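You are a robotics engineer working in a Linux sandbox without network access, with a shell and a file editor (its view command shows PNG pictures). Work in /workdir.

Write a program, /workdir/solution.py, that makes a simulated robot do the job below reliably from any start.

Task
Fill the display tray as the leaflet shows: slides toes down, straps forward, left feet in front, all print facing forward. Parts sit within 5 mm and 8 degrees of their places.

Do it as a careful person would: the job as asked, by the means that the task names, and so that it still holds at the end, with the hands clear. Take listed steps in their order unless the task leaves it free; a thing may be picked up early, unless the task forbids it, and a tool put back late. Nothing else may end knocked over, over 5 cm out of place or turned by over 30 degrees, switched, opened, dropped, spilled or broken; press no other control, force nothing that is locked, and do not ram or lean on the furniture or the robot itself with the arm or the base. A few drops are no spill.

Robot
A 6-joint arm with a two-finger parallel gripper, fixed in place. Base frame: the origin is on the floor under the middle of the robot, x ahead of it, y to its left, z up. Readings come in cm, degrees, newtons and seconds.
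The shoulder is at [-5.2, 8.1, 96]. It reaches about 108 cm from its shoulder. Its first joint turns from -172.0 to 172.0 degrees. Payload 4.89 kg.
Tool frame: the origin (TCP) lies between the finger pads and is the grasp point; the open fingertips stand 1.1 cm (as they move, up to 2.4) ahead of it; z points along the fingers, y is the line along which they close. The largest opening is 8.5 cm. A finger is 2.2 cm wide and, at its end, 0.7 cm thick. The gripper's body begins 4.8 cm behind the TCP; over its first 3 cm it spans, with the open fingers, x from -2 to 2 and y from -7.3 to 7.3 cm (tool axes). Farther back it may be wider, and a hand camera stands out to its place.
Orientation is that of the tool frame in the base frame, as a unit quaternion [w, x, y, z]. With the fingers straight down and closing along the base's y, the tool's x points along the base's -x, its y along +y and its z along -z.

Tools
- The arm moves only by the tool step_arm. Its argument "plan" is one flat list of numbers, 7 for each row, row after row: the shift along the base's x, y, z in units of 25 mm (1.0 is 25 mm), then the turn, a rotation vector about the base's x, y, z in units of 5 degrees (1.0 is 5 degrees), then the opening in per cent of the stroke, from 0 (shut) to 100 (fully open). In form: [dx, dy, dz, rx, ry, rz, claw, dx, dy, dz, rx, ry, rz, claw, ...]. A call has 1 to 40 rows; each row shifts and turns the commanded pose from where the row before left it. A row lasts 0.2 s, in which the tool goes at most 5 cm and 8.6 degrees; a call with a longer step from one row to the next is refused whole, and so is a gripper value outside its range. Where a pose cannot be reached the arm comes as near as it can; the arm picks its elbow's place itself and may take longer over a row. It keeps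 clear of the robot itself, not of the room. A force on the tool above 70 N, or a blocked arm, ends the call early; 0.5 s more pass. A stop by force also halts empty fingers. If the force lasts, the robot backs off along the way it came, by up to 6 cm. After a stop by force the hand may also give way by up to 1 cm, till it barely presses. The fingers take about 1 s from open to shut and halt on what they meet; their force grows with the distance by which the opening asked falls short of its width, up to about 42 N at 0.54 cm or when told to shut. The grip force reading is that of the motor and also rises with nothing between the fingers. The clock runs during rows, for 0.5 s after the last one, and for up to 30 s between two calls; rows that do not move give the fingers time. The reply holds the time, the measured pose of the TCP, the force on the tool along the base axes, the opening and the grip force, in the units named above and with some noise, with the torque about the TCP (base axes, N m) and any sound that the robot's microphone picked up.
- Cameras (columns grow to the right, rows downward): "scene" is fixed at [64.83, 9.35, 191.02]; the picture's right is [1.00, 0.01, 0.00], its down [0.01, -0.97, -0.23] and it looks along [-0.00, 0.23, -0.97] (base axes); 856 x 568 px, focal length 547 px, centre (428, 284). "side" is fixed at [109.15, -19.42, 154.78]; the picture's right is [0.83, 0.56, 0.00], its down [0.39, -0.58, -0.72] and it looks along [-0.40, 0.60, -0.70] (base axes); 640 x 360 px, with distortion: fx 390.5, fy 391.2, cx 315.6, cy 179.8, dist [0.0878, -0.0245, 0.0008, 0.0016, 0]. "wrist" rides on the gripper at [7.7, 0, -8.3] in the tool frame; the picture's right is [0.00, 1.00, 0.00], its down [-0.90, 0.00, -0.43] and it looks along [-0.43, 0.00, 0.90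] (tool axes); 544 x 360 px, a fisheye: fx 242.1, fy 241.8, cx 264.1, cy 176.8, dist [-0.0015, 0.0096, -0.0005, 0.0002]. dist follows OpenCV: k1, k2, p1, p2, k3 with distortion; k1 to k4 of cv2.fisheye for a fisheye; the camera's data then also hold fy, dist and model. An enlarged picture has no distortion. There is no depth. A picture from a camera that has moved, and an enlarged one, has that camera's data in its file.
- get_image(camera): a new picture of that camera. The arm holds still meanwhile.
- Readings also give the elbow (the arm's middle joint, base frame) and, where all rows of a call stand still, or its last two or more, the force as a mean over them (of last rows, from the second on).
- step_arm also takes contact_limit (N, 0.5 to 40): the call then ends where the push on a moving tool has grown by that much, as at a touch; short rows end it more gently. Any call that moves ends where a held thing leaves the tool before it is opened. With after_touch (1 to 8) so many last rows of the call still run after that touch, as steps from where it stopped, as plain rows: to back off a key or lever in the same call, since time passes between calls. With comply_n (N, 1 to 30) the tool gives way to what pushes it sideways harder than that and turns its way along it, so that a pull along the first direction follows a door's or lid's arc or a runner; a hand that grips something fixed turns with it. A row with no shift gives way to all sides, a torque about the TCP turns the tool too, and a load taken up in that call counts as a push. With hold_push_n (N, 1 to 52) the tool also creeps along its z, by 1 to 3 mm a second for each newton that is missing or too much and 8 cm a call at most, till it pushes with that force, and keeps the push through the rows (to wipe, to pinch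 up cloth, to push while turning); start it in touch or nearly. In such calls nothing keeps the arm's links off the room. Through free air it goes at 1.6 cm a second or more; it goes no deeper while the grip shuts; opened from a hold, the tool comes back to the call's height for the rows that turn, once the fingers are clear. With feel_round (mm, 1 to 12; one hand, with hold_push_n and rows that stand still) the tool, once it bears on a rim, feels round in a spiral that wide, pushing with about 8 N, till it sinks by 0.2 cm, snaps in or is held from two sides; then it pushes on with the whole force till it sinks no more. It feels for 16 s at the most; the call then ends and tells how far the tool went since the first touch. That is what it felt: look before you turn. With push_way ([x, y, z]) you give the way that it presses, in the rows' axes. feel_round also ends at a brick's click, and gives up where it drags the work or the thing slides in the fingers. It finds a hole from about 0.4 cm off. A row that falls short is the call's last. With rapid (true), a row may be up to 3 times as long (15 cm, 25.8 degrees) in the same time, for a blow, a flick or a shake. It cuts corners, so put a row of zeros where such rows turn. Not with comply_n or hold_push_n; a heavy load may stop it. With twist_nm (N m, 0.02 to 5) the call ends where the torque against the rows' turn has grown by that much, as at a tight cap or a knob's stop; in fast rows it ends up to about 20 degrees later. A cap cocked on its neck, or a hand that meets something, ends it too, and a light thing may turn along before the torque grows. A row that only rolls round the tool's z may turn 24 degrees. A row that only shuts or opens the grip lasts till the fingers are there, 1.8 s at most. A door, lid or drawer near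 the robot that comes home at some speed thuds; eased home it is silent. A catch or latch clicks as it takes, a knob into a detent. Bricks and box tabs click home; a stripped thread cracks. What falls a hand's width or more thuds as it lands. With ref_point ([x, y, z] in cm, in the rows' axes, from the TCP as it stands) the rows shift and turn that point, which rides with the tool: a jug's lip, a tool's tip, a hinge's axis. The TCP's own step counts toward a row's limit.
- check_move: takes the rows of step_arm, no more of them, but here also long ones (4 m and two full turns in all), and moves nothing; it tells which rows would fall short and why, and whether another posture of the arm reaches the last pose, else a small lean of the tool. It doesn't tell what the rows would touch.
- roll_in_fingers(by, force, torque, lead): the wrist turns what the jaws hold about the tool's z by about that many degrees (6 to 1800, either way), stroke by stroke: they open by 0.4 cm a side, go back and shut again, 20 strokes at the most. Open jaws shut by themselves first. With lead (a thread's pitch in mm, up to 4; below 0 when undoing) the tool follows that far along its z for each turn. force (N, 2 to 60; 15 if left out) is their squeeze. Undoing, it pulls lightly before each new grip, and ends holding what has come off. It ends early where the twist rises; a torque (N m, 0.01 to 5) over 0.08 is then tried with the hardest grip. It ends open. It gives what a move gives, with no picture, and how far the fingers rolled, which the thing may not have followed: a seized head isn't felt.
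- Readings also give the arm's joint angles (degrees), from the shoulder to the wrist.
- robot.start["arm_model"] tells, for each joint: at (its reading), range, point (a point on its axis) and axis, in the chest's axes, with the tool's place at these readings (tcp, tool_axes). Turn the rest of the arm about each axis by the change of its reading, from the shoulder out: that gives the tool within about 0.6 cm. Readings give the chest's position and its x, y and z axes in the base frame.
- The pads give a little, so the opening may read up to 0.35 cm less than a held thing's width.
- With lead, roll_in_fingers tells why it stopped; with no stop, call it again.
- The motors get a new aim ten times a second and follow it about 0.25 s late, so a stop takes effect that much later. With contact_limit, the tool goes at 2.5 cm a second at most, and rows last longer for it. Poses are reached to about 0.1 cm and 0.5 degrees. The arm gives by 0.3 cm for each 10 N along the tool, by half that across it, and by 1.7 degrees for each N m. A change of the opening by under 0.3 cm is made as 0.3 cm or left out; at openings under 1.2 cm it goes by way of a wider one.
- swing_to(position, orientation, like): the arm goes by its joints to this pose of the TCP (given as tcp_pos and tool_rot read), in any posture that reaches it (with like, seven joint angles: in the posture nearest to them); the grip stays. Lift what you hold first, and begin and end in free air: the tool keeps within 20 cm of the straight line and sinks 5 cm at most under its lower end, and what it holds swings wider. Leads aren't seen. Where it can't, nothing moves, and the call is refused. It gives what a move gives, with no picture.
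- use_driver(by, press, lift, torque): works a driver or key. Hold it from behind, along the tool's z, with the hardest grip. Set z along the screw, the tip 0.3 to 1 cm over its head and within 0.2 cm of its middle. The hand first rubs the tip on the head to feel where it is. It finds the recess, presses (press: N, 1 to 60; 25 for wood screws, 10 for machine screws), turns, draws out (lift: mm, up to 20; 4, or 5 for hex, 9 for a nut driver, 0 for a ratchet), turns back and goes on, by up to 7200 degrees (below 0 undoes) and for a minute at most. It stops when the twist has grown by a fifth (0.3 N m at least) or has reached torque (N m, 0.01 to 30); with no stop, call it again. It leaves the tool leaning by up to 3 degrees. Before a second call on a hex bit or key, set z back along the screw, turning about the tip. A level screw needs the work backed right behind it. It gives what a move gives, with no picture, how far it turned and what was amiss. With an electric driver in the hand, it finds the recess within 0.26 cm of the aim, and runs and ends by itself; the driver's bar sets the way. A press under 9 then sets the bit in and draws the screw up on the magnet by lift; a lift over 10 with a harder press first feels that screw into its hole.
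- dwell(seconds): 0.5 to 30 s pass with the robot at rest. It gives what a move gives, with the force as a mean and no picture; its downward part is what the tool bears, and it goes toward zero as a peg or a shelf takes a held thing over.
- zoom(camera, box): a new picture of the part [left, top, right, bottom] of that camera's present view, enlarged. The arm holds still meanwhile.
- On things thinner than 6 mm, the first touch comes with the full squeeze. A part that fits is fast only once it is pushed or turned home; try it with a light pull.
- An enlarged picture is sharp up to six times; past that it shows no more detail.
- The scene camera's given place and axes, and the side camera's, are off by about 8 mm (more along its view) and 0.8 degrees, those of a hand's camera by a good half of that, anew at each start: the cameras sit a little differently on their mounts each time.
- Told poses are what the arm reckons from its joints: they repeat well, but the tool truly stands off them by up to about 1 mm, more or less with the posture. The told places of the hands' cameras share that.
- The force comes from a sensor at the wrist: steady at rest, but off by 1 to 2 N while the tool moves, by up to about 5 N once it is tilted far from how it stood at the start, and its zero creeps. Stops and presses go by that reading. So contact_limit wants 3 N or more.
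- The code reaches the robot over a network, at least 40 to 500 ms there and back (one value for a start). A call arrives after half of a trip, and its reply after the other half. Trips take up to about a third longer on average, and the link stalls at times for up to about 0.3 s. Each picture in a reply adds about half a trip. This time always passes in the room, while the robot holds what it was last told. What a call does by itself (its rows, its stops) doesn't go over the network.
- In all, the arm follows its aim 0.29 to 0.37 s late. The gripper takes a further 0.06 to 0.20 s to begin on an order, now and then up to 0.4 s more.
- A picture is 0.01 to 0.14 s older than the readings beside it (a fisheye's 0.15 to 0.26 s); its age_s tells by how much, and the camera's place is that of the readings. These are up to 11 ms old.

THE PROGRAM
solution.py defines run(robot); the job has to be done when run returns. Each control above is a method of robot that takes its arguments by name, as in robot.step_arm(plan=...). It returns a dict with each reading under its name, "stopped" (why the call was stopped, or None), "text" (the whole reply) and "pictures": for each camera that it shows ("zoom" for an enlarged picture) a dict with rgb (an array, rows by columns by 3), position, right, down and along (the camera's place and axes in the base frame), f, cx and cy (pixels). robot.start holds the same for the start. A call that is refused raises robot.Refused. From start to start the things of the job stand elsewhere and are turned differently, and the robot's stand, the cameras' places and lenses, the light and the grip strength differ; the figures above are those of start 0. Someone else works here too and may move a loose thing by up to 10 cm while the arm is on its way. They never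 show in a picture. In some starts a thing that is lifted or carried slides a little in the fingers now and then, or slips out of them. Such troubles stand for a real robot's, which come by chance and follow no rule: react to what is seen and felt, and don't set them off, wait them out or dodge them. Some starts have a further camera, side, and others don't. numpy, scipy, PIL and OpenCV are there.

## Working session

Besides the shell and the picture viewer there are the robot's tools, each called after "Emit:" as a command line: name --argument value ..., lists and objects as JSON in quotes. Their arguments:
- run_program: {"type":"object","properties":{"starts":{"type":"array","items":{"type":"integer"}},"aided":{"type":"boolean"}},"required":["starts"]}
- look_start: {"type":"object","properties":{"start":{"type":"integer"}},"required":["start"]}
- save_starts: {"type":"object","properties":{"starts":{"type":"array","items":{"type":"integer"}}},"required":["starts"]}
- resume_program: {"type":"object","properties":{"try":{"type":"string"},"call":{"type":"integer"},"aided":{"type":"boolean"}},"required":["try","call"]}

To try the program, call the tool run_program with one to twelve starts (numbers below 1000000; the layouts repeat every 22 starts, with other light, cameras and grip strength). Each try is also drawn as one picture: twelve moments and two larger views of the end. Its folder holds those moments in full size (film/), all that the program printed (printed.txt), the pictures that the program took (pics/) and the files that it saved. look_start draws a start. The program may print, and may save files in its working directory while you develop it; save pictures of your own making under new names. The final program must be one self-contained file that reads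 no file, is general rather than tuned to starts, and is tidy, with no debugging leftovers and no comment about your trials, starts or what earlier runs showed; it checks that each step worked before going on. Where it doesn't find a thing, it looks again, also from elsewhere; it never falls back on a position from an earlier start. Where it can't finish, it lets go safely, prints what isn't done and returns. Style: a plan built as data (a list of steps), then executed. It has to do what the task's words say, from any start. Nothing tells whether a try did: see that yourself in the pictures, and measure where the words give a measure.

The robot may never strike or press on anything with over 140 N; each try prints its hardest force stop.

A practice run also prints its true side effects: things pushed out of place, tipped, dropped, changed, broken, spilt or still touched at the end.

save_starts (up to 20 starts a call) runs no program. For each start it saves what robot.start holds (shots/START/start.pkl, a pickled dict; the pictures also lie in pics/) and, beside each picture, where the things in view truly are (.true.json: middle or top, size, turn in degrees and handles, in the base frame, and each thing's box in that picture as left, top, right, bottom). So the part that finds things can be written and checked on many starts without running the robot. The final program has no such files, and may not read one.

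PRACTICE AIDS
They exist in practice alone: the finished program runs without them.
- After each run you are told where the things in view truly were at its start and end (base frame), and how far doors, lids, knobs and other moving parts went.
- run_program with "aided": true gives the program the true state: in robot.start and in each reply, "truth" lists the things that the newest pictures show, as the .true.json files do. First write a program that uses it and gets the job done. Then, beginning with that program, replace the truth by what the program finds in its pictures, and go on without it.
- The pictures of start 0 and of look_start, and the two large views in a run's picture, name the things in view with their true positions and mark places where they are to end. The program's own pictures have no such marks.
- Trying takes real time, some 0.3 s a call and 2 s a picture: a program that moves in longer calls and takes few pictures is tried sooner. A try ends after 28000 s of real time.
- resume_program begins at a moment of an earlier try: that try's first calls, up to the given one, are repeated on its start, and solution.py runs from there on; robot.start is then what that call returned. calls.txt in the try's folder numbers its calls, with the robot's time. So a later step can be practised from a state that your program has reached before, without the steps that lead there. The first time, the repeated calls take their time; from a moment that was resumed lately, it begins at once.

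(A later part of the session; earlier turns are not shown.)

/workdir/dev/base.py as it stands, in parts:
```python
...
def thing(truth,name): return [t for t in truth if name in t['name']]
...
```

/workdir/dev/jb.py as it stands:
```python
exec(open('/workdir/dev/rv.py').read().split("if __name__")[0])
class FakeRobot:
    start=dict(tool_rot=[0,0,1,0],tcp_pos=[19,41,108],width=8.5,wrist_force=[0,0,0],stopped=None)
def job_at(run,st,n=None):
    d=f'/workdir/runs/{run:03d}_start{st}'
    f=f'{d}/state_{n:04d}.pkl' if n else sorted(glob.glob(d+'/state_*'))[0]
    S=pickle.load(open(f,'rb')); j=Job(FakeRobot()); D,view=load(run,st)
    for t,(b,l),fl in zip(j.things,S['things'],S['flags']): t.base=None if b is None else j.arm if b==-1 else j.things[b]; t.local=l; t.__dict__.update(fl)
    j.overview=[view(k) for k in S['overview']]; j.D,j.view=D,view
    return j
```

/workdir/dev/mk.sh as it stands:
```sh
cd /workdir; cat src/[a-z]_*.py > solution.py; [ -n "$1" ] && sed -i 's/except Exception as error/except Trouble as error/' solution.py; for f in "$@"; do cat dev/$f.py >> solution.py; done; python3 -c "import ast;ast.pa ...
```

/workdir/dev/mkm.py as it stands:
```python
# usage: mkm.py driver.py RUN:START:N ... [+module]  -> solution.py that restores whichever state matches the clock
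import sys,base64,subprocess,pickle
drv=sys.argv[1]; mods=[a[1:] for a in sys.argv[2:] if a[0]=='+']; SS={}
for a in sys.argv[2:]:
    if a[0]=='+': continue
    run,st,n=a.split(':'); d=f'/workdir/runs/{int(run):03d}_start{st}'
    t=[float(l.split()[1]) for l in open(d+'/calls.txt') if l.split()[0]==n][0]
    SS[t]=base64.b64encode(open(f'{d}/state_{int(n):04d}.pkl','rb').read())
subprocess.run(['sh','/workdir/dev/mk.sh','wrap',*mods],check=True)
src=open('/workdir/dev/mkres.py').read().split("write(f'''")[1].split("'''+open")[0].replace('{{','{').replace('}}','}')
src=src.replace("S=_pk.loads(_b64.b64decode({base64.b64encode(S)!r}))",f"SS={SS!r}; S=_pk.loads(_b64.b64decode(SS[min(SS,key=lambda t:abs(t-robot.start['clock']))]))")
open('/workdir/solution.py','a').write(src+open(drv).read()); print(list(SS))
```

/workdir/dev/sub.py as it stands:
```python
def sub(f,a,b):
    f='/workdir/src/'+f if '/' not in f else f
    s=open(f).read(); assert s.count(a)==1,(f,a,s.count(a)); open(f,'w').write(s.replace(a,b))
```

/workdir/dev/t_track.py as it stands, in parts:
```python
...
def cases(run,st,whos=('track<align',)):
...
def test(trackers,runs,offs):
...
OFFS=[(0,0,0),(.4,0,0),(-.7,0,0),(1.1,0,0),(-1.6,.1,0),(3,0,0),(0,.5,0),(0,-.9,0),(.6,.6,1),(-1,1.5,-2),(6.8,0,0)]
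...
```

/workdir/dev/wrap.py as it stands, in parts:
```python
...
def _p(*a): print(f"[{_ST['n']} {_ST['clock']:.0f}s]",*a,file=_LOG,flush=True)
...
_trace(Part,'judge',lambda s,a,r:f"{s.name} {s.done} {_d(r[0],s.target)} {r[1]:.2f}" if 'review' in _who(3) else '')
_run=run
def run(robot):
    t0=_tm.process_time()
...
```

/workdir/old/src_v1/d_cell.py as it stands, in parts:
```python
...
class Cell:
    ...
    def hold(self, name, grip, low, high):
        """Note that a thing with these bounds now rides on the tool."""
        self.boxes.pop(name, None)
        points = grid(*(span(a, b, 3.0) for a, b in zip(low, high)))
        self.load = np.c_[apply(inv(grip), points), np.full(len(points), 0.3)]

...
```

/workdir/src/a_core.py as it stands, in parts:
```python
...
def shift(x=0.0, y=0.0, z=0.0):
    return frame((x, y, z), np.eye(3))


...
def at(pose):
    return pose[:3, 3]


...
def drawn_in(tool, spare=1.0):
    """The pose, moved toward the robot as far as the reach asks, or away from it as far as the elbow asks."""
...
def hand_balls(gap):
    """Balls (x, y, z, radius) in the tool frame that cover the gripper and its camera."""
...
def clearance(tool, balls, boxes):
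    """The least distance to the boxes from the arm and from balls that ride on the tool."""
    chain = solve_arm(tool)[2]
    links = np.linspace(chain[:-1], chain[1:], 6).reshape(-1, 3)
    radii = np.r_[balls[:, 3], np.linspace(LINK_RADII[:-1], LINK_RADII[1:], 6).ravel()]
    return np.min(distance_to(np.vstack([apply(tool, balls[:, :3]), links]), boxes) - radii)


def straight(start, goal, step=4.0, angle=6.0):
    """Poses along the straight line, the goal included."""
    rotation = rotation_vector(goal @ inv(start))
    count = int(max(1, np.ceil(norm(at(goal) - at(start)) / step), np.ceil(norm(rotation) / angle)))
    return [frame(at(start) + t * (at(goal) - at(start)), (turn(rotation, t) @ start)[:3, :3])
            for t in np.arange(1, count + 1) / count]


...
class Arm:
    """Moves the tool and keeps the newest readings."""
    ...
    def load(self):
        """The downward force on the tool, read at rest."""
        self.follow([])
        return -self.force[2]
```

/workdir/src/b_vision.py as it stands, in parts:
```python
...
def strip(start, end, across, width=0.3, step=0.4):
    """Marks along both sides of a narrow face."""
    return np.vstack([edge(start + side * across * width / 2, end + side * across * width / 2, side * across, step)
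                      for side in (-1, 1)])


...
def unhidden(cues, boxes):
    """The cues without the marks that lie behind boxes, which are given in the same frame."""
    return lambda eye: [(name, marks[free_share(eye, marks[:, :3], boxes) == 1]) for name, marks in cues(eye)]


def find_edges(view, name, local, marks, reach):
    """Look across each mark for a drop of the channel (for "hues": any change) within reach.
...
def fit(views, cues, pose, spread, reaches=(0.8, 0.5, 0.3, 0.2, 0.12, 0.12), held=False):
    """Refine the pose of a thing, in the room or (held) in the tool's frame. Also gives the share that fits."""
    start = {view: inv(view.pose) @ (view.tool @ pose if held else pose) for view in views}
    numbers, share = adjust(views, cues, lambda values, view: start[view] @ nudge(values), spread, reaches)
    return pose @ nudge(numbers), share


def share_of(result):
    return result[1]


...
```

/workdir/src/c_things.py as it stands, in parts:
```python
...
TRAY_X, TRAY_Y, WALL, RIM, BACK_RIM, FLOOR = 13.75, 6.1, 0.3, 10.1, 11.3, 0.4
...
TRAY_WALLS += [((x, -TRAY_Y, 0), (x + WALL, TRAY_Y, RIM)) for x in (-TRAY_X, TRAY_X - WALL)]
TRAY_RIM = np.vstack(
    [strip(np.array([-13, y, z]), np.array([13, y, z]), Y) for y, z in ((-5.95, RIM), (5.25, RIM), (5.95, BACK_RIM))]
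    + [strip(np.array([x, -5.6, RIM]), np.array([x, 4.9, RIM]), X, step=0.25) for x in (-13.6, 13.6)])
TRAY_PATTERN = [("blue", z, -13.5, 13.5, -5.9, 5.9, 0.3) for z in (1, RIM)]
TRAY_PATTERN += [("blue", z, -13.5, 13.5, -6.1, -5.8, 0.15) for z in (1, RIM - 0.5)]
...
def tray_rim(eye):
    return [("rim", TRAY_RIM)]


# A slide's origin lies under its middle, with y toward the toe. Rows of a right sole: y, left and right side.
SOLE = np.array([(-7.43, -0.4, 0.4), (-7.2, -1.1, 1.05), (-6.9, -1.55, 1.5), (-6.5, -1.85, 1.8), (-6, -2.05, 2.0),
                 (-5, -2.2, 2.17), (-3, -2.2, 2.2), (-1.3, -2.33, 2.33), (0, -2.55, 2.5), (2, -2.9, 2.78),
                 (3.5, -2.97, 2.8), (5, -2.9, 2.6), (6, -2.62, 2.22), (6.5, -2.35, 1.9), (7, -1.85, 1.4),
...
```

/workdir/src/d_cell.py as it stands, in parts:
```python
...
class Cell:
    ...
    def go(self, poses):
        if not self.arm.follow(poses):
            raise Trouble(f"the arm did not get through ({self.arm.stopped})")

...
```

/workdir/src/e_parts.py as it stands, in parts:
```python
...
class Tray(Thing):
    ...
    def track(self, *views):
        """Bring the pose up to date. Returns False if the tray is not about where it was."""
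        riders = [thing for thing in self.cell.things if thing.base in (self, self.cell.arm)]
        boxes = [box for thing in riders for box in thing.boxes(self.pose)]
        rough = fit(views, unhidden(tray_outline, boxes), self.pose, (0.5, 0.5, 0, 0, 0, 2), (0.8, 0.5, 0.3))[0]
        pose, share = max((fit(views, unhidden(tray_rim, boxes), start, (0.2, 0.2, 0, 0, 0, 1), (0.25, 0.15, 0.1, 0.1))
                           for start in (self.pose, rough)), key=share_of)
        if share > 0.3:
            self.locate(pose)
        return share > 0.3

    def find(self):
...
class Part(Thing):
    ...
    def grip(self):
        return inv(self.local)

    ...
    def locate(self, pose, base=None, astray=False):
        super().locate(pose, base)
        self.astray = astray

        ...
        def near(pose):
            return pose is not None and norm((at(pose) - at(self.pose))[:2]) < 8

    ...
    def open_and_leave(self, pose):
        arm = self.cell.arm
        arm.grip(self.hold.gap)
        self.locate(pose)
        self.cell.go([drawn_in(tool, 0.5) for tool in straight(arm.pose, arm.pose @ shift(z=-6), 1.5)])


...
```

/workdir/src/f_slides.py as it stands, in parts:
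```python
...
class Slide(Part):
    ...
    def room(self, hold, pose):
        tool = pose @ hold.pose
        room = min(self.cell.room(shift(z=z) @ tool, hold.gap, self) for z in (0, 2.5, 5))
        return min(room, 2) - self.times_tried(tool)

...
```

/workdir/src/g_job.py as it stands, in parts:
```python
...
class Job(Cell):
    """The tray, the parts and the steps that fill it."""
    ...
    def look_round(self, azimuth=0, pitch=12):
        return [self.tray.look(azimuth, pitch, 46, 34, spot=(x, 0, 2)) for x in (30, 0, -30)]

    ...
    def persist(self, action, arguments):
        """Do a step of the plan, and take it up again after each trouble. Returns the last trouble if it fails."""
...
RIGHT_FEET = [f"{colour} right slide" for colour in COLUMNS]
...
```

```bash
cd /workdir && cat > dev/t_track2.py <<'E'
exec(open('/workdir/dev/t_track.py').read().split("if __name__")[0])
SIDES=TRAY_RIM[abs(TRAY_RIM[:,0])>13.2]
def side(j,vs,pose):
    boxes=[box for t in j.things if t.base in (j.tray,j.arm) for box in t.boxes(pose)]
    cues=unhidden(lambda eye:[('rim',SIDES)],boxes); n=0
    for v in vs:
        loc=inv(v.pose)@pose
        n+=len(find_edges(v,'rim',loc,cues(at(inv(loc)))[0][1],.1)[0])
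    return n,fit(vs,cues,pose,(0.2,0.01,0,0,0,0.3),(0.15,0.1))[1]
runs=[(int(d.split('/')[-1][:3]),int(d.split('start')[1])) for d in sorted(glob.glob('/workdir/runs/06[289]_start*')) if glob.glob(d+'/dev.pkl')]
k=int(sys.argv[1]); out=[]
for run,st in runs[k::2]:
    for j,vs,ref,part,n in cases(run,st,('track<align','track<views','track<find','track<back_out','track<drag')):
        j.tray.locate(ref)
        row=[run,st,n,str(part),len(vs),side(j,vs,ref)]
        for dx in (.5,-.8,1.2,-3):
            j.tray.locate(ref@shift(dx)); row.append(side(j,vs,j.tray.pose))
        out.append(row)
pickle.dump(out,open(f'/tmp/side{k}.pkl','wb'))
E
(python3 dev/t_track2.py 0 & python3 dev/t_track2.py 1; wait); python3 - <<'E'
import pickle,numpy as np
R=pickle.load(open('/tmp/side0.pkl','rb'))+pickle.load(open('/tmp/side1.pkl','rb'))
print(len(R))
for key in sorted({(r[3].split()[-1],r[4]) for r in R}):
    A=np.array([r[5:] for r in R if (r[3].split()[-1],r[4])==key])
    print(key,len(A),'n',np.percentile(A[:,0,0],[0,5,50]).round(),'true',np.percentile(A[:,0,1],[0,1,5,50]).round(2),'off',[np.percentile(A[:,k,1],[50,90,100]).round(2).tolist() for k in range(1,5)])
for r in sorted(R,key=lambda r:r[5][1])[:25]: print(r[:5],[(a,round(b,2)) for a,b in r[5:]])
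E
```

```text
1459
('clip', 1) 124 n [71. 75. 88.] true [0.23 0.29 0.45 0.78] off [[0.05, 0.2, 0.37], [0.08, 0.18, 0.61], [0.06, 0.2, 0.56], [0.01, 0.06, 0.12]]
('clip', 2) 119 n [ 0.  0. 49.] true [0.   0.   0.   0.84] off [[0.01, 0.12, 0.26], [0.01, 0.08, 0.18], [0.04, 0.21, 0.33], [0.0, 0.07, 0.2]]
('divider', 1) 311 n [  0.   0. 168.] true [0.   0.   0.   0.51] off [[0.02, 0.07, 0.33], [0.02, 0.07, 0.18], [0.02, 0.06, 0.11], [0.02, 0.08, 0.28]]
('divider', 2) 128 n [184. 241. 336.] true [0.35 0.46 0.5  0.71] off [[0.07, 0.14, 0.21], [0.03, 0.06, 0.08], [0.02, 0.07, 0.14], [0.02, 0.05, 0.11]]
('header', 1) 62 n [35. 43. 70.] true [0.61 0.61 0.69 0.84] off [[0.08, 0.15, 0.2], [0.03, 0.1, 0.17], [0.03, 0.07, 0.16], [0.04, 0.08, 0.12]]
('header', 2) 30 n [185. 195. 217.] true [0.55 0.57 0.61 0.76] off [[0.04, 0.23, 0.4], [0.08, 0.11, 0.13], [0.06, 0.09, 0.1], [0.02, 0.03, 0.04]]
('slide', 1) 316 n [40. 48. 84.] true [0.11 0.37 0.5  0.81] off [[0.04, 0.13, 0.46], [0.06, 0.14, 0.25], [0.03, 0.08, 0.17], [0.02, 0.06, 0.17]]
('slide', 2) 261 n [105. 122. 215.] true [0.41 0.45 0.53 0.74] off [[0.08, 0.15, 0.47], [0.04, 0.12, 0.18], [0.04, 0.1, 0.22], [0.02, 0.04, 0.1]]
('star', 1) 47 n [78. 85. 95.] true [0.59 0.68 0.8  0.9 ] off [[0.01, 0.03, 0.12], [0.12, 0.23, 0.41], [0.03, 0.08, 0.1], [0.01, 0.07, 0.1]]
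('star', 2) 32 n [70. 72. 82.] true [0.51 0.57 0.73 0.79] off [[0.0, 0.0, 0.1], [0.13, 0.19, 0.22], [0.0, 0.0, 0.0], [0.03, 0.05, 0.11]]
('star', 4) 29 n [435. 439. 447.] true [0.56 0.56 0.57 0.68] off [[0.05, 0.06, 0.11], [0.1, 0.11, 0.13], [0.06, 0.07, 0.08], [0.03, 0.04, 0.05]]
[62, 184, 49, 'long divider', 1] [(0, np.float64(0.0)), (76, np.float64(0.05)), (14, np.float64(0.07)), (76, np.float64(0.01)), (48, np.float64(0.02))]
[62, 184, 59, 'long divider', 1] [(0, np.float64(0.0)), (0, np.float64(0.0)), (0, np.float64(0.0)), (0, np.float64(0.0)), (0, np.float64(0.0))]
[62, 184, 421, 'orange clip', 2] [(0, np.float64(0.0)), (0, np.float64(0.0)), (4, np.float64(0.0)), (0, np.float64(0.0)), (5, np.float64(0.0))]
[62, 186, 49, 'long divider', 1] [(0, np.float64(0.0)), (0, np.float64(0.0)), (2, np.float64(0.07)), (30, np.float64(0.0)), (45, np.float64(0.11))]
[62, 186, 53, 'long divider', 1] [(0, np.float64(0.0)), (0, np.float64(0.0)), (3, np.float64(0.03)), (36, np.float64(0.03)), (44, np.float64(0.18))]
[62, 186, 59, 'long divider', 1] [(0, np.float64(0.0)), (0, np.float64(0.0)), (0, np.float64(0.0)), (0, np.float64(0.0)), (0, np.float64(0.0))]
[62, 186, 424, 'orange clip', 2] [(0, np.float64(0.0)), (0, np.float64(0.0)), (8, np.float64(0.03)), (0, np.float64(0.0)), (4, np.float64(0.0))]
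[62, 188, 59, 'long divider', 1] [(0, np.float64(0.0)), (0, np.float64(0.0)), (0, np.float64(0.0)), (0, np.float64(0.0)), (0, np.float64(0.0))]
[62, 188, 411, 'orange clip', 2] [(0, np.float64(0.0)), (0, np.float64(0.0)), (2, np.float64(0.0)), (0, np.float64(0.0)), (15, np.float64(0.03))]
[62, 190, 53, 'long divider', 1] [(1, np.float64(0.0)), (0, np.float64(0.0)), (22, np.float64(0.0)), (0, np.float64(0.0)), (41, np.float64(0.0))]
[62, 190, 59, 'long divider', 1] [(0, np.float64(0.0)), (1, np.float64(0.0)), (0, np.float64(0.0)), (0, np.float64(0.0)), (0, np.float64(0.0))]
[62, 190, 446, 'orange clip', 2] [(0, np.float64(0.0)), (0, np.float64(0.0)), (0, np.float64(0.0)), (0, np.float64(0.0)), (21, np.float64(0.0))]
[62, 192, 49, 'long divider', 1] [(0, np.float64(0.0)), (0, np.float64(0.0)), (19, np.float64(0.0)), (0, np.float64(0.0)), (43, np.float64(0.0))]
[62, 192, 53, 'long divider', 1] [(0, np.float64(0.0)), (0, np.float64(0.0)), (19, np.float64(0.07)), (0, np.float64(0.0)), (44, np.float64(0.0))]
[62, 192, 59, 'long divider', 1] [(0, np.float64(0.0)), (0, np.float64(0.0)), (0, np.float64(0.0)), (0, np.float64(0.0)), (0, np.float64(0.0))]
[62, 196, 49, 'long divider', 1] [(0, np.float64(0.0)), (0, np.float64(0.0)), (0, np.float64(0.0)), (58, np.float64(0.0)), (46, np.float64(0.0))]
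[62, 196, 53, 'long divider', 1] [(0, np.float64(0.0)), (0, np.float64(0.0)), (0, np.float64(0.0)), (38, np.float64(0.0)), (45, np.float64(0.02))]
[62, 196, 59, 'long divider', 1] [(0, np.float64(0.0)), (0, np.float64(0.0)), (0, np.float64(0.0)), (0, np.float64(0.0)), (0, np.float64(0.0))]
[62, 196, 429, 'orange clip', 2] [(0, np.float64(0.0)), (0, np.float64(0.0)), (0, np.float64(0.0)), (0, np.float64(0.0)), (5, np.float64(0.0))]
[68, 204, 49, 'long divider', 1] [(0, np.float64(0.0)), (0, np.float64(0.0)), (0, np.float64(0.0)), (76, np.float64(0.01)), (44, np.float64(0.05))]
[68, 204, 53, 'long divider', 1] [(0, np.float64(0.0)), (35, np.float64(0.0)), (0, np.float64(0.0)), (76, np.float64(0.01)), (44, np.float64(0.02))]
[68, 204, 59, 'long divider', 1] [(0, np.float64(0.0)), (0, np.float64(0.0)), (0, np.float64(0.0)), (0, np.float64(0.0)), (0, np.float64(0.0))]
[68, 232, 49, 'long divider', 1] [(0, np.float64(0.0)), (0, np.float64(0.0)), (0, np.float64(0.0)), (76, np.float64(0.0)), (27, np.float64(0.0))]
[68, 232, 53, 'long divider', 1] [(0, np.float64(0.0)), (0, np.float64(0.0)), (0, np.float64(0.0)), (76, np.float64(0.0)), (45, np.float64(0.0))]
[68, 232, 59, 'long divider', 1] [(0, np.float64(0.0)), (0, np.float64(0.0)), (0, np.float64(0.0)), (0, np.float64(0.0)), (0, np.float64(0.0))]
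```

```bash
cd /workdir && python3 - <<'E'
s=open('dev/t_track2.py').read()
a=s.index('def side'); b=s.index('runs=[')
s=s[:a]+'''def side(j,vs,pose):
    boxes=[box for t in j.things if t.base in (j.tray,j.arm) for box in t.boxes(pose)]
    cues=unhidden(lambda eye:[('rim',SIDES)],boxes)
    f=np.hstack([find_edges(v,name,loc,m,.1)[4] for v in vs for loc in [inv(v.pose)@pose] for name,m in cues(at(inv(loc)))])
    return len(f),f.sum()/max(1,len(f))
'''+s[b:]
open('dev/t_track3.py','w').write(s)
E
(python3 dev/t_track3.py 0 & python3 dev/t_track3.py 1; wait); python3 - <<'E'
import pickle,numpy as np
R=pickle.load(open('/tmp/side0.pkl','rb'))+pickle.load(open('/tmp/side1.pkl','rb'))
R=[r for r in R if r[5][0]>=30]
print(len(R))
for key in sorted({(r[3].split()[-1],r[4]) for r in R}):
    A=np.array([r[5:] for r in R if (r[3].split()[-1],r[4])==key])
    print(key,len(A),'n',np.percentile(A[:,0,0],[0,5,50]).round(),'true',np.percentile(A[:,0,1],[0,1,5,50]).round(2),'off',[np.percentile(A[:,k,1],[50,90,100]).round(2).tolist() for k in range(1,5)])
for r in sorted(R,key=lambda r:r[5][1])[:12]: print(r[:5],[(a,round(float(b),2)) for a,b in r[5:]])
E
```

```text
1332
('clip', 1) 124 n [71. 75. 88.] true [0.65 0.72 0.79 1.  ] off [[0.09, 0.2, 0.4], [0.15, 0.36, 0.62], [0.11, 0.33, 0.7], [0.02, 0.09, 0.21]]
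('clip', 2) 79 n [30. 36. 76.] true [0.56 0.61 0.78 0.97] off [[0.04, 0.14, 0.33], [0.02, 0.1, 0.2], [0.17, 0.33, 0.45], [0.0, 0.1, 0.17]]
('divider', 1) 224 n [ 37.  84. 168.] true [0.37 0.48 0.75 0.96] off [[0.05, 0.11, 0.25], [0.04, 0.1, 0.54], [0.05, 0.11, 0.2], [0.05, 0.13, 0.25]]
('divider', 2) 128 n [184. 241. 336.] true [0.76 0.76 0.79 0.92] off [[0.11, 0.17, 0.29], [0.06, 0.1, 0.16], [0.04, 0.13, 0.22], [0.04, 0.09, 0.24]]
('header', 1) 62 n [35. 43. 70.] true [0.74 0.77 0.82 0.93] off [[0.22, 0.33, 0.51], [0.1, 0.18, 0.23], [0.06, 0.12, 0.2], [0.09, 0.15, 0.18]]
('header', 2) 30 n [185. 195. 217.] true [0.85 0.88 0.96 1.  ] off [[0.08, 0.14, 0.21], [0.15, 0.2, 0.23], [0.13, 0.15, 0.17], [0.04, 0.06, 0.06]]
('slide', 1) 316 n [40. 48. 84.] true [0.2  0.69 0.78 0.99] off [[0.07, 0.23, 0.44], [0.11, 0.21, 0.32], [0.06, 0.14, 0.33], [0.04, 0.1, 0.21]]
('slide', 2) 261 n [105. 122. 215.] true [0.67 0.69 0.71 0.89] off [[0.16, 0.23, 0.32], [0.08, 0.27, 0.39], [0.07, 0.17, 0.38], [0.03, 0.06, 0.11]]
('star', 1) 47 n [78. 85. 95.] true [0.96 0.96 0.98 1.  ] off [[0.03, 0.07, 0.1], [0.2, 0.32, 0.42], [0.04, 0.15, 0.16], [0.02, 0.09, 0.14]]
('star', 2) 32 n [70. 72. 82.] true [0.72 0.79 0.95 1.  ] off [[0.0, 0.01, 0.13], [0.16, 0.22, 0.27], [0.0, 0.0, 0.0], [0.05, 0.08, 0.16]]
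('star', 4) 29 n [435. 439. 447.] true [0.82 0.83 0.84 0.93] off [[0.15, 0.18, 0.19], [0.19, 0.2, 0.21], [0.11, 0.14, 0.15], [0.08, 0.09, 0.1]]
[69, 204, 342, 'purple left slide', 1] [(66, 0.2), (65, 0.28), (66, 0.2), (66, 0.05), (69, 0.1)]
[62, 184, 53, 'long divider', 1] [(38, 0.37), (76, 0.05), (13, 0.54), (78, 0.01), (48, 0.06)]
[62, 188, 49, 'long divider', 1] [(39, 0.38), (37, 0.11), (40, 0.07), (76, 0.0), (46, 0.2)]
[62, 188, 53, 'long divider', 1] [(38, 0.39), (38, 0.0), (41, 0.12), (76, 0.0), (47, 0.17)]
[62, 193, 380, 'pink clip', 2] [(129, 0.56), (130, 0.02), (128, 0.03), (131, 0.03), (84, 0.0)]
[69, 217, 260, 'orange right slide', 1] [(92, 0.57), (93, 0.44), (88, 0.22), (92, 0.08), (72, 0.03)]
[68, 286, 398, 'pink clip', 2] [(134, 0.62), (135, 0.06), (132, 0.02), (136, 0.24), (84, 0.0)]
[68, 232, 392, 'pink clip', 1] [(95, 0.65), (94, 0.07), (96, 0.15), (86, 0.53), (84, 0.15)]
[62, 186, 248, 'green right slide', 1] [(83, 0.66), (83, 0.11), (82, 0.05), (79, 0.13), (82, 0.05)]
[62, 186, 194, 'purple right slide', 2] [(252, 0.67), (252, 0.19), (252, 0.18), (252, 0.06), (252, 0.01)]
[62, 192, 190, 'purple right slide', 2] [(252, 0.67), (252, 0.19), (252, 0.09), (252, 0.05), (252, 0.04)]
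[68, 238, 211, 'purple right slide', 2] [(234, 0.69), (234, 0.17), (234, 0.18), (247, 0.03), (234, 0.04)]
```

```bash
cd /workdir && python3 - <<'E'
exec(open('/workdir/dev/sub.py').read())
sub('b_vision.py','''def share_of(result):''','''def belied(views, cues, pose):
    """Whether many of the marks are in sight, and yet few of them have an edge near."""
    found = np.hstack([find_edges(view, name, inv(view.pose) @ pose, marks, 0.1)[-1]
                       for view in views for name, marks in cues(at(inv(pose) @ view.pose))])
    return len(found) > 40 and found.mean() < 0.35


def share_of(result):''')
sub('c_things.py','''TRAY_RIM = np.vstack(
    [strip(np.array([-13, y, z]), np.array([13, y, z]), Y) for y, z in ((-5.95, RIM), (5.25, RIM), (5.95, BACK_RIM))]
    + [strip(np.array([x, -5.6, RIM]), np.array([x, 4.9, RIM]), X, step=0.25) for x in (-13.6, 13.6)])
''','''TRAY_ENDS = np.vstack([strip(np.array([x, -5.6, RIM]), np.array([x, 4.9, RIM]), X, step=0.25) for x in (-13.6, 13.6)])
TRAY_RIM = np.vstack([strip(np.array([-13, y, z]), np.array([13, y, z]), Y)
                      for y, z in ((-5.95, RIM), (5.25, RIM), (5.95, BACK_RIM))] + [TRAY_ENDS])
''')
sub('c_things.py','''    return [("rim", TRAY_RIM)]
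''','''    return [("rim", TRAY_RIM)]


def tray_ends(eye):
    return [("rim", TRAY_ENDS)]
''')
sub('e_parts.py','''        if share > 0.3:
            self.locate(pose)
        return share > 0.3
''','''        if there := share > 0.3 and not belied(views, unhidden(tray_ends, boxes), pose):
            self.locate(pose)
        return there
''')
sub('e_parts.py','''        arm = self.cell.arm
        arm.grip(self.hold.gap)
        self.locate(pose)
        self.cell.go([drawn_in(tool, 0.5) for tool in straight(arm.pose, arm.pose @ shift(z=-6), 1.5)])
''','''        """Draw back along the fingers or, if something stands behind the hand, straight up."""
        cell, arm = self.cell, self.cell.arm
        arm.grip(self.hold.gap)
        self.locate(pose)
        end = max(arm.pose @ shift(z=-6), shift(z=6) @ arm.pose,
                  key=lambda tool: min(cell.room(drawn_in(tool, 0.6), arm.gap, self), 0.8))
        cell.go([drawn_in(tool, 0.5) for tool in straight(arm.pose, end, 1.5)])
''')
E
awk 'length>120 {print FILENAME": "FNR": "$0}' src/*.py; time python3 dev/t_track.py
```

```text
[(0, 0, 0), (0.4, 0, 0), (-0.7, 0, 0), (1.1, 0, 0), (-1.6, 0.1, 0), (3, 0, 0), (0, 0.5, 0), (0, -0.9, 0), (0.6, 0.6, 1), (-1, 1.5, -2), (6.8, 0, 0)]
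now 69 204 342 purple left slide lost [0. 0.]
== now 28.5
clip         8/0/0     4/0/4     3/1/4     0/2/6     0/2/6     0/7/1     8/0/0     1/4/3     2/2/4     0/8/0     0/6/2
divider     18/0/0    12/0/6    12/0/6    0/16/2    0/12/6    0/17/1    11/0/7    10/3/5    0/2/16    0/17/1    0/18/0
header       4/0/0     4/0/0     2/1/1     0/4/0     0/3/1     0/4/0     3/0/1     0/1/3     3/1/0     0/4/0     0/4/0
slide       18/1/0    18/0/1    18/1/0    0/18/1    0/19/0    0/19/0    12/3/4    0/7/12    7/2/10    0/19/0    0/19/0
star         2/0/0     2/0/0     2/0/0     0/2/0     0/2/0     0/2/0     2/0/0     0/1/1     2/0/0     0/2/0     0/2/0
real	0m30.891s
user	0m30.728s
sys	0m0.289s
```

```bash
cd /workdir && cat > dev/t_track4.py <<'E'
exec(open('/workdir/dev/t_track.py').read().split("if __name__")[0])
def mk(ys,reaches=(0.25, 0.15, 0.1, 0.1)):
  def track(self,*views):
        riders = [thing for thing in self.cell.things if thing.base in (self, self.cell.arm)]
        boxes = [box for thing in riders for box in thing.boxes(self.pose)]
        rough = fit(views, unhidden(tray_outline, boxes), self.pose, (0.5, 0.5, 0, 0, 0, 2), (0.8, 0.5, 0.3))[0]
        pose, share = max((fit(views, unhidden(tray_rim, boxes), start, (0.2, 0.2, 0, 0, 0, 1), reaches)
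                           for start in [self.pose, rough]+[rough@shift(0,y) for y in ys]), key=share_of)
        if there := share > 0.3 and not belied(views, unhidden(tray_ends, boxes), pose):
            self.locate(pose)
        return there
  return track
k=int(sys.argv[1])
print(OFFS); test({'y':mk((-.6,.6))} if k else {'y2':mk((-.6,.6),(0.4,0.25,0.15,0.1,0.1))},[(69,204),(69,238)],OFFS)
E
(python3 dev/t_track4.py 0 > /tmp/a0 & python3 dev/t_track4.py 1 > /tmp/a1; wait); cat /tmp/a0 /tmp/a1
```

```text
[(0, 0, 0), (0.4, 0, 0), (-0.7, 0, 0), (1.1, 0, 0), (-1.6, 0.1, 0), (3, 0, 0), (0, 0.5, 0), (0, -0.9, 0), (0.6, 0.6, 1), (-1, 1.5, -2), (6.8, 0, 0)]
y2 69 204 342 purple left slide lost [0. 0.]
== y2 70.7
clip         8/0/0     4/0/4     4/1/3     0/2/6     0/2/6     0/7/1     6/0/2     6/1/1     0/2/6     0/8/0     0/6/2
divider     18/0/0    12/0/6    12/0/6    0/16/2    0/12/6    0/17/1    18/0/0    17/0/1    12/2/4    0/14/4    0/18/0
header       4/0/0     4/0/0     2/1/1     0/4/0     0/3/1     0/4/0     1/0/3     4/0/0     0/1/3     0/3/1     0/4/0
slide       18/1/0    18/0/1    18/1/0    0/18/1    0/19/0    0/19/0    18/1/0    18/1/0    18/0/1    0/18/1    0/19/0
star         2/0/0     2/0/0     2/0/0     0/2/0     0/2/0     0/2/0     2/0/0     2/0/0     2/0/0     0/2/0     0/2/0
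[(0, 0, 0), (0.4, 0, 0), (-0.7, 0, 0), (1.1, 0, 0), (-1.6, 0.1, 0), (3, 0, 0), (0, 0.5, 0), (0, -0.9, 0), (0.6, 0.6, 1), (-1, 1.5, -2), (6.8, 0, 0)]
y 69 204 342 purple left slide lost [0. 0.]
== y 56.6
clip         8/0/0     4/0/4     3/1/4     0/2/6     0/2/6     0/7/1     6/0/2     5/1/2     1/2/5     0/8/0     0/6/2
divider     18/0/0    12/0/6    12/0/6    0/16/2    0/12/6    0/17/1    18/0/0    14/2/2    12/2/4    0/14/4    0/18/0
header       4/0/0     4/0/0     2/1/1     0/4/0     0/3/1     0/4/0     2/0/2     4/0/0     1/1/2     0/4/0     0/4/0
slide       18/1/0    18/0/1    18/1/0    0/18/1    0/19/0    0/19/0    17/2/0    13/1/5    17/1/1    0/18/1    0/19/0
star         2/0/0     2/0/0     2/0/0     0/2/0     0/2/0     0/2/0     2/0/0     2/0/0     2/0/0     0/2/0     0/2/0
```

```bash
cd /workdir && python3 - <<'E'
s=open('dev/wrap.py').read()
s=s.replace("_run=run\n","""_fo=Arm.follow
def _follow(s,poses,touch=None):
    j=_ST['job']
    if j and len(poses) and j.unknown.pose is None:
        gap=s.width if s.gap==0 else min(s.gap,s.width); b=hand_balls(min(gap,8.5)); worst=(9,None)
        for t in j.things:
            if t.local is None or t is j.held or t is j.busy_with or norm(at(t.pose)-at(poses[-1]))>70: continue
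            c=min(clearance(p,b,t.boxes()) for p in poses[::-2])
            if c<worst[0]: worst=(c,getattr(t,'name',type(t).__name__))
        if worst[0]<-0.15:
            f=_sys._getframe(1); w=[]
            while f and len(w)<4:
                if f.f_code.co_name!='g': w.append(f.f_code.co_name)
                f=f.f_back
            _p('   NEAR',f'{worst[0]:.2f}',worst[1],'|',_ST.get('part'),'<'.join(w))
    return _fo(s,poses,touch)
Arm.follow=_follow
_run=run
""")
open('dev/wrap.py','w').write(s)
E
cat dev/ev.sh; grep -n "STEP\|TROUBLE\|MOVED" runs/068_start274/log.txt | head -30 | cut -c1-160; ls runs/068_start274/state* | tr '\n' ' '
```

```text
# usage: ev.sh RUN [pattern]
for r in runs/$(printf %03d $1)_start*; do echo "== $r"; grep -E "${2:-TROUBLE|LEANT|sight_st|MOVED|STOP.*(tool|force|block)|\]   sits.*False|\]   hunt|\]   best_hold| mend$|FINAL|\]   rest|INJECT|held_side|\]   judge.*False|END|Error}" $r/log.txt | sed 's/advance<_ipart//; s/take<advance//; s/rescue<advance//' | cut -c1-190; done
51:[37 71s] STEP long divider
58:[47 88s] TROUBLE ('it is not in the fingers',) follow<go
59:[48 89s] TROUBLE ('it is not in the fingers',) follow<grip
72:[66 121s] TROUBLE ('it is not in the fingers',) follow<go
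73:[67 122s] TROUBLE ('it is not in the fingers',) follow<grip
109:[106 200s] STEP left short divider
133:[134 263s] STEP middle short divider
157:[162 325s] STEP right short divider
181:[190 387s] STEP orange right slide
187:[194 399s]    MOVED orange right-f [ 68.9  61.2  76.4 -32.    0. ] from [ 63.9  56.5  76.4 -37.    0. ]
189:[194 399s] TROUBLE ('it has moved',) take<advance
202:[206 424s] TROUBLE ('the hand has no room to take it',) choose_hold<take
226:[234 492s] TROUBLE ('the hand has no room to take it',) choose_hold<take
250:[262 566s] TROUBLE ('the hand has no room to take it',) choose_hold<take
274:[290 645s] TROUBLE ('the hand has no room to take it',) choose_hold<take
298:[318 722s] TROUBLE ('the hand has no room to take it',) choose_hold<take
322:[346 797s] TROUBLE ('the hand has no room to take it',) choose_hold<take
346:[374 872s] TROUBLE ('the hand has no room to take it',) choose_hold<take
370:[402 947s] TROUBLE ('the hand has no room to take it',) choose_hold<take
runs/068_start274/state_0037.pkl runs/068_start274/state_0052.pkl runs/068_start274/state_0056.pkl runs/068_start274/state_0071.pkl runs/068_start274/state_0075.pkl runs/068_start274/state_0085.pkl runs/068_start274/state_0102.pkl runs/068_start274/state_0106.pkl runs/068_start274/state_0116.pkl runs/068_start274/state_0130.pkl runs/068_start274/state_0134.pkl runs/068_start274/state_0144.pkl runs/068_start274/state_0158.pkl runs/068_start274/state_0162.pkl runs/068_start274/state_0172.pkl runs/068_start274/state_0186.pkl runs/068_start274/state_0190.pkl runs/068_start274/state_0198.pkl runs/068_start274/state_0210.pkl runs/068_start274/state_0232.pkl runs/068_start274/state_0238.pkl runs/068_start274/state_0260.pkl runs/068_start274/state_0266.pkl runs/068_start274/state_0288.pkl runs/068_start274/state_0294.pkl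 runs/068_start274/state_0316.pkl runs/068_start274/state_0322.pkl runs/068_start274/state_0344.pkl runs/068_start274/state_0350.pkl runs/068_start274/state_0372.pkl runs/068_start274/state_0378.pkl runs/068_start274/state_0400.pkl 
```

```bash
cd /workdir && sed -i 's/TROUBLE|LEANT/TROUBLE|NEAR|LEANT/' dev/ev.sh && cat > dev/d_any.py <<'E'

def drive(j):
    p=[p for p in j.parts.values() if p.astray or p.base is j.arm]
    j.overview=j.look_round()
    if p: print(p[0].name,j.persist(Job.install,[p[0].name]))
    else: print(j.persist(Job.install,RIGHT_FEET))
E
python3 dev/mkm.py dev/d_any.py 68:274:198 68:238:519
```

```text
[412.0, 1204.0]
```

Emit:
resume_program --try "068_start274" --call 198 --aided true

```text
start 274: the program ran to its end; ended at 1677 s after 443 calls; force stops 0; side effects: none; picture: runs/070_start274/film.png
truly, at the start (base frame, cm): display tray middle [47.4, 68.4, 79.6], turned -44.0 degrees; long divider middle [37.5, 58.6, 79.2], turned -42.0 degrees; short divider middle [72.7, 36.1, 79.2], turned 44.0 degrees; short divider middle [75.1, 33.5, 79.2], turned 44.0 degrees; short divider middle [77.5, 31.0, 79.2], turned 44.0 degrees; pink left-foot toddler slide middle [22.7, 72.0, 76.4], turned -47.0 degrees; pink right-foot toddler slide middle [72.3, 48.8, 76.4], turned 152.0 degrees; pink size clip middle [32.5, 50.7, 77.1], turned -48.0 degrees; green left-foot toddler slide middle [50.9, 42.4, 76.4], turned -49.0 degrees; green right-foot toddler slide middle [34.5, 90.3, 76.4], turned -5.0 degrees; green size clip middle [25.1, 58.8, 77.1], turned -48.0 degrees; orange left-foot toddler slide middle [18.2, 94.0, 76.4], turned 132.0 degrees; orange right-foot toddler slide middle [63.9, 56.5,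 76.4], turned -37.0 degrees; orange size clip middle [36.2, 46.6, 77.1], turned -48.0 degrees; purple left-foot toddler slide middle [60.6, 35.0, 76.4], turned 131.0 degrees; purple right-foot toddler slide middle [17.2, 78.1, 76.4], turned -49.0 degrees
truly, at the end (base frame, cm): display tray middle [47.5, 68.5, 79.6], turned -44.0 degrees; long divider middle [47.2, 68.3, 79.1], turned -44.0 degrees; short divider middle [42.3, 72.9, 79.1], turned 46.0 degrees; short divider middle [47.2, 68.3, 79.1], turned 47.0 degrees; short divider middle [52.2, 63.6, 79.1], turned 47.0 degrees; pink left-foot toddler slide middle [22.7, 72.0, 76.4], turned -47.0 degrees; pink right-foot toddler slide middle [80.5, 58.4, 80.7], turned -48.0 degrees; pink size clip middle [32.5, 50.7, 77.1], turned -48.0 degrees; green left-foot toddler slide middle [50.9, 42.4, 76.4], turned -49.0 degrees; green right-foot toddler slide middle [34.5, 90.3, 76.4], turned -5.0 degrees; green size clip middle [25.1, 58.8, 77.1], turned -48.0 degrees; orange left-foot toddler slide middle [18.2, 94.0, 76.4], turned 132.0 degrees; orange right-foot toddler slide middle [68.9, 61.2, 76.4], turned -32.0 degrees; orange size clip middle [36.2, 46.6, 77.1], turned -48.0 degrees; purple left-foot toddler slide middle [60.6, 35.0, 76.4], turned 131.0 degrees; purple right-foot toddler slide middle [56.7, 63.4, 81.9], turned 137.0 degrees
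pink right slide: it is not to be found
```

Emit:
resume_program --try "068_start238" --call 519 --aided true

```text
start 238: the program ran to its end; ended at 1507 s after 110 calls; force stops 0; side effects: none; picture: runs/071_start238/film.png
truly, at the start (base frame, cm): display tray middle [50.8, 57.2, 79.6], turned -44.0 degrees; long divider middle [39.6, 46.7, 79.2], turned -51.0 degrees; short divider middle [71.2, 22.0, 79.2], turned 69.0 degrees; short divider middle [74.4, 20.8, 79.2], turned 69.0 degrees; short divider middle [77.7, 19.6, 79.2], turned 69.0 degrees; pink left-foot toddler slide middle [27.2, 62.4, 76.4], turned -43.0 degrees; pink right-foot toddler slide middle [75.8, 41.6, 76.4], turned 136.0 degrees; pink size clip middle [34.0, 41.8, 77.1], turned -48.0 degrees; green left-foot toddler slide middle [54.3, 32.7, 76.4], turned -35.0 degrees; green right-foot toddler slide middle [37.3, 81.2, 76.4], turned -49.0 degrees; green size clip middle [26.6, 50.0, 77.1], turned -48.0 degrees; orange left-foot toddler slide middle [24.9, 88.0, 76.4], turned 133.0 degrees; orange right-foot toddler slide middle [69.4, 48.1, 76.4], turned -44.0 degrees; orange size clip middle [37.7, 37.7, 77.1], turned -48.0 degrees; purple left-foot toddler slide middle [62.6, 27.9, 76.4], turned 137.0 degrees; purple right-foot toddler slide middle [21.1, 68.6, 76.4], turned -47.0 degrees
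truly, at the end (base frame, cm): display tray middle [51.7, 58.4, 79.6], turned -46.0 degrees; long divider middle [51.5, 58.2, 79.1], turned -46.0 degrees; short divider middle [46.8, 63.1, 79.1], turned 44.0 degrees; short divider middle [51.5, 58.2, 79.1], turned 43.0 degrees; short divider middle [56.2, 53.3, 79.1], turned 44.0 degrees; pink left-foot toddler slide middle [42.7, 63.6, 81.9], turned 134.0 degrees; pink right-foot toddler slide middle [46.3, 67.7, 81.9], turned 133.0 degrees; pink size clip middle [40.4, 61.6, 83.0], turned -46.0 degrees; green left-foot toddler slide middle [47.3, 58.8, 81.9], turned 134.0 degrees; green right-foot toddler slide middle [51.3, 62.7, 81.9], turned 134.0 degrees; green size clip middle [45.1, 56.6, 83.0], turned -46.0 degrees; orange left-foot toddler slide middle [52.1, 53.8, 81.9], turned 134.0 degrees; orange right-foot toddler slide middle [55.9, 57.7, 81.9], turned 133.0 degrees; orange size clip middle [49.8, 51.8, 83.0], turned -46.0 degrees; purple left-foot toddler slide middle [56.6, 49.1, 81.9], turned 134.0 degrees; purple right-foot toddler slide middle [60.6, 52.8, 81.9], turned 133.0 degrees
star None
```

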